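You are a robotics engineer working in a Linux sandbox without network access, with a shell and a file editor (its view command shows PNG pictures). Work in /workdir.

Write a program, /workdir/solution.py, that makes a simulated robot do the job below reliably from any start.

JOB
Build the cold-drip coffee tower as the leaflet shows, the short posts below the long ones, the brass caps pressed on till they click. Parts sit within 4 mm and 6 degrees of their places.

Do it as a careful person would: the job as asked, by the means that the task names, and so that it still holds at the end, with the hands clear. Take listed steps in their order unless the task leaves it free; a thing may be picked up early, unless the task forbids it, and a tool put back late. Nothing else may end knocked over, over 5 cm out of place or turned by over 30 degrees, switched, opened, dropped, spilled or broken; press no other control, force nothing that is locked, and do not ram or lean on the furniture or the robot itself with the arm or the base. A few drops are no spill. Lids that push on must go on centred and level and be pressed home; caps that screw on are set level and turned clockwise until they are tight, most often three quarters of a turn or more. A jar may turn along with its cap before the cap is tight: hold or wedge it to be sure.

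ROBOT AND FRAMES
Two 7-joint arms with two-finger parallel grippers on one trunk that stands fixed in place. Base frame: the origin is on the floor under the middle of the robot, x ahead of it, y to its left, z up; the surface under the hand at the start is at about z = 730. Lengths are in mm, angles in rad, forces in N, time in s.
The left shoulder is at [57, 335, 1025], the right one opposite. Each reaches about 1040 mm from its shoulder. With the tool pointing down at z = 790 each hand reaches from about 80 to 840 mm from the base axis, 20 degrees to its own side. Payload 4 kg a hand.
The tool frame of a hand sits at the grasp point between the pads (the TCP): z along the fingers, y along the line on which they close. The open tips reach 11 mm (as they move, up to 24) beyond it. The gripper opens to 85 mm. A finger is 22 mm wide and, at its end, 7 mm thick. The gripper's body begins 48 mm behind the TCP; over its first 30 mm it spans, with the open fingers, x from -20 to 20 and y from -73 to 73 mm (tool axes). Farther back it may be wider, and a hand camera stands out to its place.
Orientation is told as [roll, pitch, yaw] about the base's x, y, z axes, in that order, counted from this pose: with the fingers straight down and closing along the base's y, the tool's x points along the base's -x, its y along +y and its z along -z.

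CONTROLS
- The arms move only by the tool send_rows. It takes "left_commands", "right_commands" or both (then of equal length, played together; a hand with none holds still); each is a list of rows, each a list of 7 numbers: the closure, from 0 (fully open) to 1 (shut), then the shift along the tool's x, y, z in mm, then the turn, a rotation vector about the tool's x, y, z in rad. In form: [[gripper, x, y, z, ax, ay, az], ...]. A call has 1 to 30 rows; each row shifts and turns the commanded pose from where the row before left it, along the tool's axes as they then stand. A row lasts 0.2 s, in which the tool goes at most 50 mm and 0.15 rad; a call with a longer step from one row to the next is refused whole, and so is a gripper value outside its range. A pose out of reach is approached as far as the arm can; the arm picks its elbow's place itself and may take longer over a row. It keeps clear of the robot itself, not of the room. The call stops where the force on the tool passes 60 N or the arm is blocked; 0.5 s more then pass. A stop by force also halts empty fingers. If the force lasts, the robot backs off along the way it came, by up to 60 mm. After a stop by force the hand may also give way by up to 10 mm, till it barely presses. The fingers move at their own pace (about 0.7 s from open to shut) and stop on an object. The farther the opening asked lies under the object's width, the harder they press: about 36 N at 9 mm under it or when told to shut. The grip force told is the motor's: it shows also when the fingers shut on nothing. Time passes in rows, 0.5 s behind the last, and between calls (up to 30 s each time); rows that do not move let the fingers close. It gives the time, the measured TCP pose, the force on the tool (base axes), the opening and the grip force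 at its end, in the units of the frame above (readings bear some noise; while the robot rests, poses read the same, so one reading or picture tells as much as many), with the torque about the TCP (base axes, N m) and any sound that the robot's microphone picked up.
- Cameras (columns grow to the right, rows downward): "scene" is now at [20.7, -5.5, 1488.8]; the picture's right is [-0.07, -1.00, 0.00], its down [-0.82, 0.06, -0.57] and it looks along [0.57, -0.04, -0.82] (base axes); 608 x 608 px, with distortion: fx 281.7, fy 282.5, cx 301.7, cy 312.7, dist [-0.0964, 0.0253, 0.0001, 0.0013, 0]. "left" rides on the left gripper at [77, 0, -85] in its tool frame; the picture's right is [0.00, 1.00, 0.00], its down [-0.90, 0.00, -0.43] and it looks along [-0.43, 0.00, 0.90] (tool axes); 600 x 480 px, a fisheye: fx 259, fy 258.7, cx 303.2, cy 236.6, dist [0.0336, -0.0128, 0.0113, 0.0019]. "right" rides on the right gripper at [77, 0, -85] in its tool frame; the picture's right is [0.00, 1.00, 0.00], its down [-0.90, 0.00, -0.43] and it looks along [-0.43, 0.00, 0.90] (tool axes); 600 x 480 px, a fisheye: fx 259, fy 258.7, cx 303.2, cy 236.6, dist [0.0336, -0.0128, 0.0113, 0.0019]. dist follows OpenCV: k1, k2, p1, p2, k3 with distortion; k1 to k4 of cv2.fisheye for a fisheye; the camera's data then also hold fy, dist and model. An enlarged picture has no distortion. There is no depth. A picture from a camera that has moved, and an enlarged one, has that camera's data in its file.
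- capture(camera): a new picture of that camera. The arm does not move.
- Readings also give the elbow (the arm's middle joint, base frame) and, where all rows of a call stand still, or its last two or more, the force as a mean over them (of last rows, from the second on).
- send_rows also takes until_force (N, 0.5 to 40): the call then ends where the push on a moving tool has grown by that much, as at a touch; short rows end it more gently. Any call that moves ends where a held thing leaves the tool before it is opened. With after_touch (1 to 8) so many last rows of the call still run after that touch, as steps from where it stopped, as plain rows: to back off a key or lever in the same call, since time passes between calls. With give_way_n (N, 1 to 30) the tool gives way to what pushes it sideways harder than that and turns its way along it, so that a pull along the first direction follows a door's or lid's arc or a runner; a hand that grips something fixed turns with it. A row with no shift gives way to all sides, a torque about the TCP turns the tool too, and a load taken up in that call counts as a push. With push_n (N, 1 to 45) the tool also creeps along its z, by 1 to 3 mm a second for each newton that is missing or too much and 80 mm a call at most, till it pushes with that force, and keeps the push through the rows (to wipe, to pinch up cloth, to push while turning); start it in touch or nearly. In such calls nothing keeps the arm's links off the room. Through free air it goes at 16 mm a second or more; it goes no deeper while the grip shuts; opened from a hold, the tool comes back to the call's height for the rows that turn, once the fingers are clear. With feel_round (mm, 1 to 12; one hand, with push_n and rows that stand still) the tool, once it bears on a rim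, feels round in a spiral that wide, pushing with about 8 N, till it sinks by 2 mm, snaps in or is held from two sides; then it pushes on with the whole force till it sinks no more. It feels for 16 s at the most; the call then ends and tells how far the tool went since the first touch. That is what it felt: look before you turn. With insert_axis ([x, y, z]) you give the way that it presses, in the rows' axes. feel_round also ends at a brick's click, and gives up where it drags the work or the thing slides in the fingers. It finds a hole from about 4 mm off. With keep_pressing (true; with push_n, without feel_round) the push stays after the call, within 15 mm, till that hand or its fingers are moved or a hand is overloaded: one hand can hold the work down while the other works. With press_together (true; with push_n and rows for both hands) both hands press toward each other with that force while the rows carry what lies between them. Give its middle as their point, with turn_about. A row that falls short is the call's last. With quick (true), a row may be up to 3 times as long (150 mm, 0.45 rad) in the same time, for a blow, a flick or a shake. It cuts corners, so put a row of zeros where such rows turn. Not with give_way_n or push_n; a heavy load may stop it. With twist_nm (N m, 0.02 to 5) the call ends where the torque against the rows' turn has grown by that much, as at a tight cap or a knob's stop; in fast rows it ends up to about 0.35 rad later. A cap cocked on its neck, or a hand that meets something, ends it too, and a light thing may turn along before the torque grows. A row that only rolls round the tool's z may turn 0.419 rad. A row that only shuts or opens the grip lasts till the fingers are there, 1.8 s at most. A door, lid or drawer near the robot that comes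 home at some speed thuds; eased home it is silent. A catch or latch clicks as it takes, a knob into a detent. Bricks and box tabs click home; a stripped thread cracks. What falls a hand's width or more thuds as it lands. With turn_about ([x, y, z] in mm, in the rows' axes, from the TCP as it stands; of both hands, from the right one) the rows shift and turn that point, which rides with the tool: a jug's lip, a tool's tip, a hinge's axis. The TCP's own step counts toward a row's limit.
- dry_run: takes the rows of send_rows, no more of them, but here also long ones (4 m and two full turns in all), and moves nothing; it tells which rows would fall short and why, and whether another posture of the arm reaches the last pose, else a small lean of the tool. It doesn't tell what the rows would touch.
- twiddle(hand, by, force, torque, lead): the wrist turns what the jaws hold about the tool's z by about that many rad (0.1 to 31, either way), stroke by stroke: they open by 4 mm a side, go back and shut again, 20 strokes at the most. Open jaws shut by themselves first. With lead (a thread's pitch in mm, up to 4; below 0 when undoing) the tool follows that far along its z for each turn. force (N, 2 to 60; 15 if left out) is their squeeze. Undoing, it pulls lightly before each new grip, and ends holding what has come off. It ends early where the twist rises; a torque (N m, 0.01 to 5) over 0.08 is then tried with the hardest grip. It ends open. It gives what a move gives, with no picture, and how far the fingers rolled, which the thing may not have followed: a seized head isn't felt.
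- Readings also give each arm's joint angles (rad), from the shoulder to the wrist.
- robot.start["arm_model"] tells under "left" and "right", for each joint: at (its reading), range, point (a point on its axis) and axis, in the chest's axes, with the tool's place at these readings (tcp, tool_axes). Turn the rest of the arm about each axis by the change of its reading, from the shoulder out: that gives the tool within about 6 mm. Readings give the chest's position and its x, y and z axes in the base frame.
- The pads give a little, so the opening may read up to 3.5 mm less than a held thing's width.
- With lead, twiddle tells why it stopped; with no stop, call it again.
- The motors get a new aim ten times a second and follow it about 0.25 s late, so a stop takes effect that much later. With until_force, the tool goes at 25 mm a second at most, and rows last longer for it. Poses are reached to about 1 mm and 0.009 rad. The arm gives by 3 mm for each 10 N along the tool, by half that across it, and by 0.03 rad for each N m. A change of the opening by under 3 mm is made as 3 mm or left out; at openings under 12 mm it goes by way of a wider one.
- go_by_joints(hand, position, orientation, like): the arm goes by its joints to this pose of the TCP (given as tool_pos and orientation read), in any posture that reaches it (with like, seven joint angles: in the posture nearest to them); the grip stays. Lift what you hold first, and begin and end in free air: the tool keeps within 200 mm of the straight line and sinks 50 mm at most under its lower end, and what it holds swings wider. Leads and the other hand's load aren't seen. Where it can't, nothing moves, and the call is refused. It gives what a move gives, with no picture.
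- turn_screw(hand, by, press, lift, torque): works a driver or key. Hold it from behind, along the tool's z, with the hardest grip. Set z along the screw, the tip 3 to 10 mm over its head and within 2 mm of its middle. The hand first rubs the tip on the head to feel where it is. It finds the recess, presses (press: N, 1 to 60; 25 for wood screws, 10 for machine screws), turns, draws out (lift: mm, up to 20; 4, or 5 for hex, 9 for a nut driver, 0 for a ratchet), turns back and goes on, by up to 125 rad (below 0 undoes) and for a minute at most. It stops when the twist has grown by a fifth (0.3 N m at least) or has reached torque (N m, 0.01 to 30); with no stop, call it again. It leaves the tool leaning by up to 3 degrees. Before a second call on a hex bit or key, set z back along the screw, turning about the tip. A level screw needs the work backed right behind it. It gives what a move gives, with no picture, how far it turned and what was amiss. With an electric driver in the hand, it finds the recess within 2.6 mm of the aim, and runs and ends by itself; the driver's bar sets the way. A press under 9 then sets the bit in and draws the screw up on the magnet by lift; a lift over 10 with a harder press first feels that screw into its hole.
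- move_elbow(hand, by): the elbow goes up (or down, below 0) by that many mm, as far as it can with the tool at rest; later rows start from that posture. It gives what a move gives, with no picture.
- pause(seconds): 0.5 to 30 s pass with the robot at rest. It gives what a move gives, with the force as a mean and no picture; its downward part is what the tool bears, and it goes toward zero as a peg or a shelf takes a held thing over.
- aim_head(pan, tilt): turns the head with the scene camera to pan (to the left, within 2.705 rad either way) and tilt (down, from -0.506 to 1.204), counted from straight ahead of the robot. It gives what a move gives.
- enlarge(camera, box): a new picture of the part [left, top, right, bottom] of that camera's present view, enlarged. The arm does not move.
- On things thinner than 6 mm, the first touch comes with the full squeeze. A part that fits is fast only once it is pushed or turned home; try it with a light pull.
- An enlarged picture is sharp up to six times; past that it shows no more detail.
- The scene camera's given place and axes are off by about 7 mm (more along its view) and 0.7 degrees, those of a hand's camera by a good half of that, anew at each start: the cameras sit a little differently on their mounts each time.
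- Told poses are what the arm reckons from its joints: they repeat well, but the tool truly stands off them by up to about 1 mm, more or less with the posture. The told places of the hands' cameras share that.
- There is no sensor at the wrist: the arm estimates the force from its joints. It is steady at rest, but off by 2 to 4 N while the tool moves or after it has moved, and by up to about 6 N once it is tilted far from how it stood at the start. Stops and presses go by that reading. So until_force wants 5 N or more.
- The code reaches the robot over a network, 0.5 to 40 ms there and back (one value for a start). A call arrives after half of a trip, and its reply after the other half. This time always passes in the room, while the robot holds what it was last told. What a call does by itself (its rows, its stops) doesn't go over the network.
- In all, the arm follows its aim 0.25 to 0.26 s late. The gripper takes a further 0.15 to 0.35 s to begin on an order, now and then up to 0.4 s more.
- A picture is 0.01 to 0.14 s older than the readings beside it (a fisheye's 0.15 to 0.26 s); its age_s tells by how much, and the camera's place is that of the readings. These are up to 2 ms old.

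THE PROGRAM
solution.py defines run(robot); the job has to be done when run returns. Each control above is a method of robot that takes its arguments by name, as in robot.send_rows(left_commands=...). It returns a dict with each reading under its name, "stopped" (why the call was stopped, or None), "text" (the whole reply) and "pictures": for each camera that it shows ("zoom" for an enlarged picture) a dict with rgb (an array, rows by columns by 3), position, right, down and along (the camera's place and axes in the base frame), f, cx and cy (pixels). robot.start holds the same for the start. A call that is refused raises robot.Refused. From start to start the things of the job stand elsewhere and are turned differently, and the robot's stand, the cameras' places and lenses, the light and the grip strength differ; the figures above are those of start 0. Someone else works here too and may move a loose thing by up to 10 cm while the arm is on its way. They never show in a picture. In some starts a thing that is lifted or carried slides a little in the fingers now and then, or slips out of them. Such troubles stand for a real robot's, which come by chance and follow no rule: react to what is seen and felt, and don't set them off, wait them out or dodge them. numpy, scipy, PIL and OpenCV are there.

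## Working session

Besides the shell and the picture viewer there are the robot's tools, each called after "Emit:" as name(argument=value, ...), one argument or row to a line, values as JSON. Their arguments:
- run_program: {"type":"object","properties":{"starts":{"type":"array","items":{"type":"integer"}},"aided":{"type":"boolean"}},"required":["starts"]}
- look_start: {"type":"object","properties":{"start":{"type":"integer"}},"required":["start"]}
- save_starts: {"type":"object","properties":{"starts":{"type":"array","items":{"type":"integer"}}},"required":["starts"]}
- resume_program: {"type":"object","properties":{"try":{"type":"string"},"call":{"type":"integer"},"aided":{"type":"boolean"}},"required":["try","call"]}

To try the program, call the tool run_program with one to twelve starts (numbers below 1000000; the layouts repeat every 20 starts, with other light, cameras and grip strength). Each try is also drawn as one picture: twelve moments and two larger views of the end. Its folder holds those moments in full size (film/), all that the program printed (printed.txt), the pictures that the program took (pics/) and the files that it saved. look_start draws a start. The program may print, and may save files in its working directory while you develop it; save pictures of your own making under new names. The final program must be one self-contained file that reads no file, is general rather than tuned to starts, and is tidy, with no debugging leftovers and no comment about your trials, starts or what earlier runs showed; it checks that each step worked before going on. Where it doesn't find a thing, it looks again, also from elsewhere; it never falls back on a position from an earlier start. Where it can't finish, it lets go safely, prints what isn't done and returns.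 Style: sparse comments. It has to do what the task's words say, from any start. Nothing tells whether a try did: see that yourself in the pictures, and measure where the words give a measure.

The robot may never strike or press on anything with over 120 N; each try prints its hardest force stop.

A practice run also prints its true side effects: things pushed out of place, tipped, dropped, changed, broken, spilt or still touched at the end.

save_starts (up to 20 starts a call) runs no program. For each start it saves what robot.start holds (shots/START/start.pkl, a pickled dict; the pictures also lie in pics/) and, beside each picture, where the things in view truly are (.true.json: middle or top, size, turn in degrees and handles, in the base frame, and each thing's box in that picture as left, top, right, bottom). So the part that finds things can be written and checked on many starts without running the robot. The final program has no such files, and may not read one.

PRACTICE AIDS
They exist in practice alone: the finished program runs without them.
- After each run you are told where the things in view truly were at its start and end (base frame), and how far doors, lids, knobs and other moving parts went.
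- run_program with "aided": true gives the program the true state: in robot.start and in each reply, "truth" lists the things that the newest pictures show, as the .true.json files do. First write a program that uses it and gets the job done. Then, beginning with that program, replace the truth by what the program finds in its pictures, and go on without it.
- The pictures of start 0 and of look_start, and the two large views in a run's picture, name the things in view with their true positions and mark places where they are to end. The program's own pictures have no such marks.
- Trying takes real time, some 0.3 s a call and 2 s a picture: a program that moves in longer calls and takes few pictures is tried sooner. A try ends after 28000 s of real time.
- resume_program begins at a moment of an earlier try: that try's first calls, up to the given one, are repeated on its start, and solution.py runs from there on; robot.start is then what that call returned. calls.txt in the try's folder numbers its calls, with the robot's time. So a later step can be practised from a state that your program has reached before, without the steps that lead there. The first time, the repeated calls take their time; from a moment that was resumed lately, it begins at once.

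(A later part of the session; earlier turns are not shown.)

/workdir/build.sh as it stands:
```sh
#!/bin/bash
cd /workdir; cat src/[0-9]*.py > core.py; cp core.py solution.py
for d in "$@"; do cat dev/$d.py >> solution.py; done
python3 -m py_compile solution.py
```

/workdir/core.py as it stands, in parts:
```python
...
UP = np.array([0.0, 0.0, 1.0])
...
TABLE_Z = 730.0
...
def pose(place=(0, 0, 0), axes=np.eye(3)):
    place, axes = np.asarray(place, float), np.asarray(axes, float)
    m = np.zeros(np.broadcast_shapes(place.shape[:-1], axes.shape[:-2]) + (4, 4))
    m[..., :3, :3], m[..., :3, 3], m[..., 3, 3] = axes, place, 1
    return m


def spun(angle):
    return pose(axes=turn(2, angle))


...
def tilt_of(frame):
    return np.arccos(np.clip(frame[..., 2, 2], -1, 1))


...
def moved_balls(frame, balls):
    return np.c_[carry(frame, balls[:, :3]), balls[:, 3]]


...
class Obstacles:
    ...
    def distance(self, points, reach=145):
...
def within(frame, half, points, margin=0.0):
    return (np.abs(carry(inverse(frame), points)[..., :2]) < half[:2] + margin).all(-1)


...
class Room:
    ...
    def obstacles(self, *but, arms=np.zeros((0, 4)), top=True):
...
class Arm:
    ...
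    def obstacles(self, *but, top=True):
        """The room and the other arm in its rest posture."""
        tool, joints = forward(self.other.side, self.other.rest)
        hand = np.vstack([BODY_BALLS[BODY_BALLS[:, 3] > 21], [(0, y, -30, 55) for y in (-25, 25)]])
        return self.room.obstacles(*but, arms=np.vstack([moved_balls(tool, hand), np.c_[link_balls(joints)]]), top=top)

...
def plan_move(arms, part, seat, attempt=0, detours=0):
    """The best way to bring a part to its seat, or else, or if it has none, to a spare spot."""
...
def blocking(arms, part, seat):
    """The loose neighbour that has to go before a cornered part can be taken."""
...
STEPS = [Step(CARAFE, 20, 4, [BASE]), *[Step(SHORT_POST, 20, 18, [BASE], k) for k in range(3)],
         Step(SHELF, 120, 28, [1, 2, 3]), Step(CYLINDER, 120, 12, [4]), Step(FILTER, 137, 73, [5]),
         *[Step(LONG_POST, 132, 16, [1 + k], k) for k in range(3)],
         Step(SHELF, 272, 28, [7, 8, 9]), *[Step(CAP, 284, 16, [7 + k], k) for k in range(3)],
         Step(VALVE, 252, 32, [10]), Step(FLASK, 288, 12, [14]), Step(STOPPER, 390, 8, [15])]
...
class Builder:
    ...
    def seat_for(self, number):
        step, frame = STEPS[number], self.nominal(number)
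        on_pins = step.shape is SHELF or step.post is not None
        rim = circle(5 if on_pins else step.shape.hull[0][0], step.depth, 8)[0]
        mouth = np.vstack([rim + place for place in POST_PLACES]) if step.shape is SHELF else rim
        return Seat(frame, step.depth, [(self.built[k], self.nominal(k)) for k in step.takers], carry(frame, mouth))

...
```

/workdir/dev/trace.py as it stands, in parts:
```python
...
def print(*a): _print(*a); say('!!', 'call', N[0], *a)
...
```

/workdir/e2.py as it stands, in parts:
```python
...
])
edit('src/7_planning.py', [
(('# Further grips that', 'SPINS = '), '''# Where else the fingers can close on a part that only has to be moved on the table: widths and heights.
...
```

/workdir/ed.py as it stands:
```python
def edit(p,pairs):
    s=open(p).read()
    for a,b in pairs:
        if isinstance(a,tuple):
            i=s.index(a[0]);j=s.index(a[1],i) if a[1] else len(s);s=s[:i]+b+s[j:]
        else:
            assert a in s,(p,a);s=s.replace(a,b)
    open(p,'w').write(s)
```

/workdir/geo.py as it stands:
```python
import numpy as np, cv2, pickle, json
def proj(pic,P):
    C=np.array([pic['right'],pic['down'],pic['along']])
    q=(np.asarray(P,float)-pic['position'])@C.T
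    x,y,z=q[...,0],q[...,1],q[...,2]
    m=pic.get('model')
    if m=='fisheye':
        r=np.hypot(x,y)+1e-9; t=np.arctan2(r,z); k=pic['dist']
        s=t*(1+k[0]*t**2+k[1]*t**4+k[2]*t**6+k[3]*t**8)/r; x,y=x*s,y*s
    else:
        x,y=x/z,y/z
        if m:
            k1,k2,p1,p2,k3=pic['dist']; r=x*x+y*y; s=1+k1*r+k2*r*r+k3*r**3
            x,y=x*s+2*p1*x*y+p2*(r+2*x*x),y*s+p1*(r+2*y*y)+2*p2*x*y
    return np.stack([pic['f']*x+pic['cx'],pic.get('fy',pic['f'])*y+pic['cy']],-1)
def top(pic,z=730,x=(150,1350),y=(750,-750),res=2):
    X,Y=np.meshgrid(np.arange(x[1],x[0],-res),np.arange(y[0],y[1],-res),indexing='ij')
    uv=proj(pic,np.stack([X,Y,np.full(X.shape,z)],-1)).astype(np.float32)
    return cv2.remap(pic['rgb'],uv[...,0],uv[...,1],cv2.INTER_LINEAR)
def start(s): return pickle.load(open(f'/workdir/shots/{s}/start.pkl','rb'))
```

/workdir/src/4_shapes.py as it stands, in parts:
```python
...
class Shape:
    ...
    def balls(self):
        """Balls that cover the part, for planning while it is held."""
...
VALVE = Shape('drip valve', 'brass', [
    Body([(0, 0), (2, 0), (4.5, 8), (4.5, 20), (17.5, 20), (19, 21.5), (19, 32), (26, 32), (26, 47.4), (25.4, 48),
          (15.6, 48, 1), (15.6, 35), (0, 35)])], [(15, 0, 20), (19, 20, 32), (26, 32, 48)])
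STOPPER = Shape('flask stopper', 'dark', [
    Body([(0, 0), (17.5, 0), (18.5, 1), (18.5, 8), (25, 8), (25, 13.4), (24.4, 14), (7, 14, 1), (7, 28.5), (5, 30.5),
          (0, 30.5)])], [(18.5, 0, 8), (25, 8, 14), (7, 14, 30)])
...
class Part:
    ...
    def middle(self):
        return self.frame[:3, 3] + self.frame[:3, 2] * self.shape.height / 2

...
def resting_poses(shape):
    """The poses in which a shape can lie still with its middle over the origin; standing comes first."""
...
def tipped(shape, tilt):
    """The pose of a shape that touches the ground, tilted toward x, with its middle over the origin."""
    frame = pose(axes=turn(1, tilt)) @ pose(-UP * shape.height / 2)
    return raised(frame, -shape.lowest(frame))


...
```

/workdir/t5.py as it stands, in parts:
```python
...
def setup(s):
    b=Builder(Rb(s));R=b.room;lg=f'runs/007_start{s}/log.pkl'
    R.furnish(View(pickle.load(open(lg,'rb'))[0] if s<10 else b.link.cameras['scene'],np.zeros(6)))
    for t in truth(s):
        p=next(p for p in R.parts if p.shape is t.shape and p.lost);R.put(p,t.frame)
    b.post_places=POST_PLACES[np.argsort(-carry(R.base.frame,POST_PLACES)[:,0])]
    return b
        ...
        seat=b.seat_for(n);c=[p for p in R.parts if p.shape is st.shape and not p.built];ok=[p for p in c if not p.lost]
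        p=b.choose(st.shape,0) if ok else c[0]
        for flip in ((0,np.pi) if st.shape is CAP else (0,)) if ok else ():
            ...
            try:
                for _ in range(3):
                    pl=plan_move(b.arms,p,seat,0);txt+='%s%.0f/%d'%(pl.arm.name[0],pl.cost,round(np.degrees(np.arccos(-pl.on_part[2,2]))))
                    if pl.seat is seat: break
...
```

```bash
cd /workdir && sed -i 's/b.choose(st.shape,0) if ok/sorted(ok,key=lambda p:-p.frame[0,3])[0] if ok/; s/for _ in range(3):/for d in range(3):/; s/plan_move(b.arms,p,seat,0)/plan_move(b.arms,p,seat,0,d)/' t5.py && cat > t24.py <<'E'
"""planner coverage for randomly dropped parts"""
from t5 import *
rng=np.random.default_rng(int(sys.argv[1]));bad=0;N=0
for s in map(int,sys.argv[2:]):
    b=setup(s);R=b.room
    for n,st in enumerate(STEPS):
        seat=b.seat_for(n);c=[p for p in R.parts if p.shape is st.shape and not p.built];ok=[p for p in c if not p.lost]
        p=sorted(ok,key=lambda p:-p.frame[0,3])[0] if ok else c[0]
        o=p.middle if ok else np.array([500,350,0]);p.lost=False
        rests=resting_poses(p.shape);rests=rests[:1] if p.shape.flat else rests[1:]
        for k in range(300):
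            t=rng.random();xy=(o*t+(1-t)*R.base.frame[:3,3]+rng.normal(0,70,3))*[1,1,0]
            p.frame=pose(xy+TABLE_Z*UP)@spun(rng.uniform(0,6.3))@rests[rng.integers(len(rests))]
            B=moved_balls(p.frame,p.shape.balls())
            if (R.obstacles(p,top=False).distance(B[:,:3])-B[:,3]).min()>-1 and within(*R.table,p.middle[None],-10)[0]: break
        txt='%d %s at %s (base %s) t%.0f y%.0f: '%(s,p.shape.name,p.middle[:2].round(),R.base.frame[:2,3].round(),np.degrees(tilt_of(p.frame)),np.degrees(np.arctan2(p.frame[1,2],p.frame[0,2])));t0=time.time();done=False
        try:
            for d in range(5):
                try: pl=plan_move(b.arms,p,seat,0,d)
                except Cornered:
                    q=blocking(b.arms,p,seat);txt+='[%s] '%q.shape.name;q.frame=plan_move(b.arms,q,None).seat.frame;continue
                txt+='%s%.0f w%d/%d '%(pl.arm.name[0],pl.cost,pl.grip.width,round(np.degrees(np.arccos(-pl.on_part[2,2]))))
                if pl.seat is seat: done=True;break
                p.frame=pl.seat.frame;txt+='>t%.0f '%np.degrees(tilt_of(p.frame))
        except Trouble as e: txt+='NONE'
        N+=1;bad+=not done
        if not done or '>' in txt or '[' in txt: print(txt,'%.0fs'%(time.time()-t0),flush=True)
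        p.frame,p.built,p.lost=seat.frame,True,False;b.built[n]=p
print(bad,'of',N)
E
(time python3 t5.py 0 3 7 12 17 > o1.txt 2>&1) 2>&1 | grep real & timeout 550 python3 t24.py 0 0 1 2 3 > o2.txt 2>&1; wait; cat o1.txt o2.txt
```

```text
real	0m15.272s
Traceback (most recent call last):
  File "/workdir/t5.py", line 25, in <module>
    pl=plan_move(b.arms,p,seat,0,d);txt+='%s%.0f/%d'%(pl.arm.name[0],pl.cost,round(np.degrees(np.arccos(-pl.on_part[2,2]))))
  File "/workdir/core.py", line 1544, in plan_move
    plan = best_plan(ways, part, spare_seats(arms[0].room, part), plan.cost - detour if plan else np.inf) or plan
                                 ~~~~~~~~~~~^^^^^^^^^^^^^^^^^^^^
  File "/workdir/core.py", line 1531, in spare_seats
    lying = [rest for rest in resting_poses(part.shape) if 0.5 < tilt_of(rest) < 1.8] + [tipped(part.shape, 1.45)] * (part.shape.size < 40)
                                                                                        ~~~~~~~~~~~~~~~~~~~~~~~~~~~^~~~~~~~~~~~~~~~~~~~~~~~
TypeError: can't multiply sequence by non-int of type 'numpy.bool'
Traceback (most recent call last):
  File "/workdir/t24.py", line 19, in <module>
    try: pl=plan_move(b.arms,p,seat,0,d)
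            ~~~~~~~~~^^^^^^^^^^^^^^^^^^^
  File "/workdir/core.py", line 1544, in plan_move
    plan = best_plan(ways, part, spare_seats(arms[0].room, part), plan.cost - detour if plan else np.inf) or plan
                                 ~~~~~~~~~~~^^^^^^^^^^^^^^^^^^^^
  File "/workdir/core.py", line 1531, in spare_seats
    lying = [rest for rest in resting_poses(part.shape) if 0.5 < tilt_of(rest) < 1.8] + [tipped(part.shape, 1.45)] * (part.shape.size < 40)
                                                                                        ~~~~~~~~~~~~~~~~~~~~~~~~~~~^~~~~~~~~~~~~~~~~~~~~~~~
TypeError: can't multiply sequence by non-int of type 'numpy.bool'
```

```bash
cd /workdir && python3 - <<'E'
from ed import edit
edit('src/7_planning.py', [
(' + [tipped(part.shape, 1.45)] * (part.shape.size < 40)\n','\n    lying += [tipped(part.shape, 1.45)] if part.shape in (VALVE, STOPPER) else []\n')])
E
./build.sh; (time python3 t5.py 0 3 7 12 17 > o1.txt 2>&1) 2>&1 | grep real & timeout 550 python3 t24.py 0 0 1 2 3 > o2.txt 2>&1; wait; cat o1.txt o2.txt
```

```text
real	1m27.767s
0 cara:r6/30 post:l2/20 post:l2/20 post:l2/20 shel:l1/0 cyli:r1/35 filt:r7/45 post:l2/20 post:l1/20 post:l1/20 shel:r1/0 cap:l11/80 cap:l11/105>l9/70 valv:r1/25 flas:r2/60 stop:r1/30
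3 cara:r6/30 post:l2/20 post:l2/20 post:l2/20 shel:l1/0 cyli:r1/35 filt:r1/20 post:l1/20 post:l1/20 post:l1/20 shel:r1/0 cap:l10/80 cap:l13/105>l9/70 valv:r1/25 flas:r2/60 stop:r1/30
7 cara:r6/30 post:l2/20 post:l3/20 post:l2/20 shel:r1/0 cyli:r2/35 filt:r1/20 post:l1/20 post:l1/20 post:l1/20 shel:l1/0 cap:l10/80 cap:l16/105>l9/70 valv:r4/35 flas:r2/60 stop:r1/30
12 cara:r6/30 post:l2/20 post:l2/20 post:l3/20 shel:r1/0 cyli:r1/35 filt:r1/20 post:l1/20 post:l1/20 post:l1/20 shel:l1/0 cap:l10/80 cap:l10/80 valv:r9/15 flas:r2/60 stop:r1/30
17 cara:r6/30 post:l3/20 post:l3/20 post:l2/20 shel:l1/0 cyli:r1/35 filt:r1/20 post:l1/20 post:l1/20 post:l1/20 shel:r2/0 cap:l11/80 cap:l10/80 valv:r11/15 flas:r2/60 stop:r1/30
0 glass carafe at [ 538. -105.] (base [640. -45.]) t180 y-66: r15 w68/135 >t101 r11 w68/55  5s
0 short post at [427.  68.] (base [640. -45.]) t90 y-111: l14 w20/70  0s
0 short post at [491.  40.] (base [640. -45.]) t90 y-24: l25 w20/70  0s
0 short post at [470. 132.] (base [640. -45.]) t90 y-9: l15 w20/105 >t90 l20 w20/70  3s
0 round shelf at [746. 195.] (base [640. -45.]) t0 y0: l1 w68/0  1s
0 glass cylinder at [ 555. -153.] (base [640. -45.]) t180 y82: l22 w54/120 >t90 l6 w54/75  5s
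0 coffee filter at [ 659. -429.] (base [640. -45.]) t101 y-60: l47 w46/150 >t101 l13 w46/105 >t101 l12 w14/90 >t0 r1 w14/20  5s
0 long post at [542.  61.] (base [640. -45.]) t90 y21: l15 w20/105 >t90 l11 w20/70  4s
0 long post at [ 520. -133.] (base [640. -45.]) t90 y-80: r10 w20/70  0s
0 long post at [592. 166.] (base [640. -45.]) t90 y-176: l10 w20/70  0s
0 round shelf at [582. 154.] (base [640. -45.]) t0 y0: l4 w68/12  1s
0 brass cap at [639.  66.] (base [640. -45.]) t90 y71: l12 w19/70  0s
0 brass cap at [638. 186.] (base [640. -45.]) t90 y-12: l9 w19/80  0s
0 brass cap at [478. 262.] (base [640. -45.]) t90 y-43: l8 w19/70  0s
0 drip valve at [ 774. -153.] (base [640. -45.]) t180 y41: r34 w38/135 >t83 l2 w52/35  2s
0 water flask at [ 871. -276.] (base [640. -45.]) t109 y-6: r29 w71/135 >t60 r1 w71/60  3s
0 flask stopper at [ 509. -384.] (base [640. -45.]) t47 y172: r1 w14/30  1s
1 glass carafe at [ 448. -183.] (base [581. -34.]) t180 y34: r12 w68/135 >t101 r11 w68/65  5s
1 short post at [397. 102.] (base [581. -34.]) t90 y-63: l19 w20/70  0s
1 short post at [429. 180.] (base [581. -34.]) t90 y-155: l11 w20/70  0s
1 short post at [455. 129.] (base [581. -34.]) t90 y-98: r34 w20/70  3s
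1 round shelf at [506. 123.] (base [581. -34.]) t0 y0: [long post] l1 w68/0  18s
1 glass cylinder at [468.  70.] (base [581. -34.]) t90 y123: l6 w54/75  0s
1 coffee filter at [ 432. -187.] (base [581. -34.]) t101 y26: r13 w46/90 >t101 r14 w14/105 >t101 r14 w14/105 >t101 r14 w14/105 >t101 r14 w14/105 >t101  6s
1 long post at [540. 248.] (base [581. -34.]) t90 y154: l16 w20/90 >t0 r1 w20/20  3s
1 long post at [525. 228.] (base [581. -34.]) t90 y-114: l14 w20/70  0s
1 long post at [512. 145.] (base [581. -34.]) t90 y-63: l12 w20/105 >t90 l11 w20/70  3s
1 round shelf at [ 653. -210.] (base [581. -34.]) t0 y0: r1 w68/0  1s
1 brass cap at [641. 215.] (base [581. -34.]) t90 y-5: l10 w19/80  0s
1 brass cap at [486. 299.] (base [581. -34.]) t90 y129: l9 w19/70  0s
1 brass cap at [609. 161.] (base [581. -34.]) t90 y-134: l16 w19/80  0s
1 drip valve at [ 661. -117.] (base [581. -34.]) t180 y-95: NONE 2s
1 water flask at [ 641. -254.] (base [581. -34.]) t90 y-55: r2 w71/60  0s
1 flask stopper at [ 618. -254.] (base [581. -34.]) t180 y-22: l34 w50/135 >t83 l4 w14/40  2s
2 glass carafe at [491. -88.] (base [619. -31.]) t180 y42: l16 w68/120 >t101 l10 w68/65  4s
2 short post at [457.  97.] (base [619. -31.]) t90 y-139: l13 w20/70  0s
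2 short post at [588. 156.] (base [619. -31.]) t90 y95: l22 w20/105 >t90 l17 w20/70  2s
2 short post at [426.  96.] (base [619. -31.]) t90 y72: l17 w20/70  0s
2 round shelf at [639. 142.] (base [619. -31.]) t0 y0: l1 w68/0  1s
2 glass cylinder at [ 465. -104.] (base [619. -31.]) t90 y-49: r5 w54/75  0s
2 coffee filter at [ 530. -279.] (base [619. -31.]) t180 y80: r16 w46/120 >t101 r15 w14/105 >t101 r15 w14/105 >t101 r15 w14/105 >t101 r15 w14/105 >t101  8s
2 long post at [658. 115.] (base [619. -31.]) t90 y-73: l15 w20/105 >t90 l15 w20/105 >t90 l15 w20/105 >t90 l15 w20/105 >t90 l15 w20/105 >t90  12s
2 long post at [563. 176.] (base [619. -31.]) t90 y-25: l9 w20/70  0s
2 long post at [562.  78.] (base [619. -31.]) t90 y175: l11 w20/70  0s
2 round shelf at [ 563. -218.] (base [619. -31.]) t0 y0: r1 w68/0  1s
2 brass cap at [431. 201.] (base [619. -31.]) t90 y-119: l8 w19/70  0s
2 brass cap at [583. 187.] (base [619. -31.]) t90 y128: l9 w19/70  0s
2 brass cap at [509. 304.] (base [619. -31.]) t90 y9: l8 w19/70  0s
2 drip valve at [ 441. -198.] (base [619. -31.]) t52 y168: r2 w52/25  0s
2 water flask at [ 556. -387.] (base [619. -31.]) t90 y114: r1 w71/60  1s
2 flask stopper at [ 655. -151.] (base [619. -31.]) t140 y63: l46 w37/150 >t83 l3 w14/30  2s
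3 glass carafe at [542. -96.] (base [596.  20.]) t180 y145: r12 w68/135 >t101 r8 w68/65  5s
3 short post at [406. 139.] (base [596.  20.]) t90 y47: l12 w20/105 >t90 r13 w20/70  3s
3 short post at [529. 204.] (base [596.  20.]) t90 y152: l21 w20/105 >t90 r10 w20/70  2s
3 short post at [469. 363.] (base [596.  20.]) t90 y24: l20 w20/70  0s
3 round shelf at [667. 284.] (base [596.  20.]) t0 y0: l1 w68/0  1s
3 glass cylinder at [ 373. -114.] (base [596.  20.]) t180 y-138: r14 w54/135 >t90 r6 w54/75  5s
3 coffee filter at [ 509. -173.] (base [596.  20.]) t101 y-96: r16 w46/105 >t101 r14 w46/105 >t101 r14 w46/105 >t101 r14 w46/105 >t101 r14 w46/105 >t101  7s
3 long post at [541. 249.] (base [596.  20.]) t90 y66: l14 w20/75 >t0 l1 w20/20  4s
3 long post at [539. 236.] (base [596.  20.]) t90 y72: l9 w20/90 >t0 r1 w20/20  4s
3 long post at [478.  20.] (base [596.  20.]) t90 y-95: r19 w20/45 >t0 l1 w20/20  4s
3 round shelf at [ 702. -135.] (base [596.  20.]) t0 y0: r2 w68/0  1s
3 brass cap at [499. -70.] (base [596.  20.]) t90 y-80: r9 w19/70  0s
3 brass cap at [614. 181.] (base [596.  20.]) t90 y-94: l15 w19/105 >t90 l10 w19/70  1s
3 brass cap at [579. 382.] (base [596.  20.]) t90 y40: l8 w19/70  0s
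3 drip valve at [ 575. -105.] (base [596.  20.]) t52 y156: r11 w52/45  1s
3 water flask at [ 516. -291.] (base [596.  20.]) t90 y-101: r3 w71/70  0s
3 flask stopper at [483. -98.] (base [596.  20.]) t180 y-1: l31 w50/135 >t83 l3 w14/30  3s
5 of 68
```

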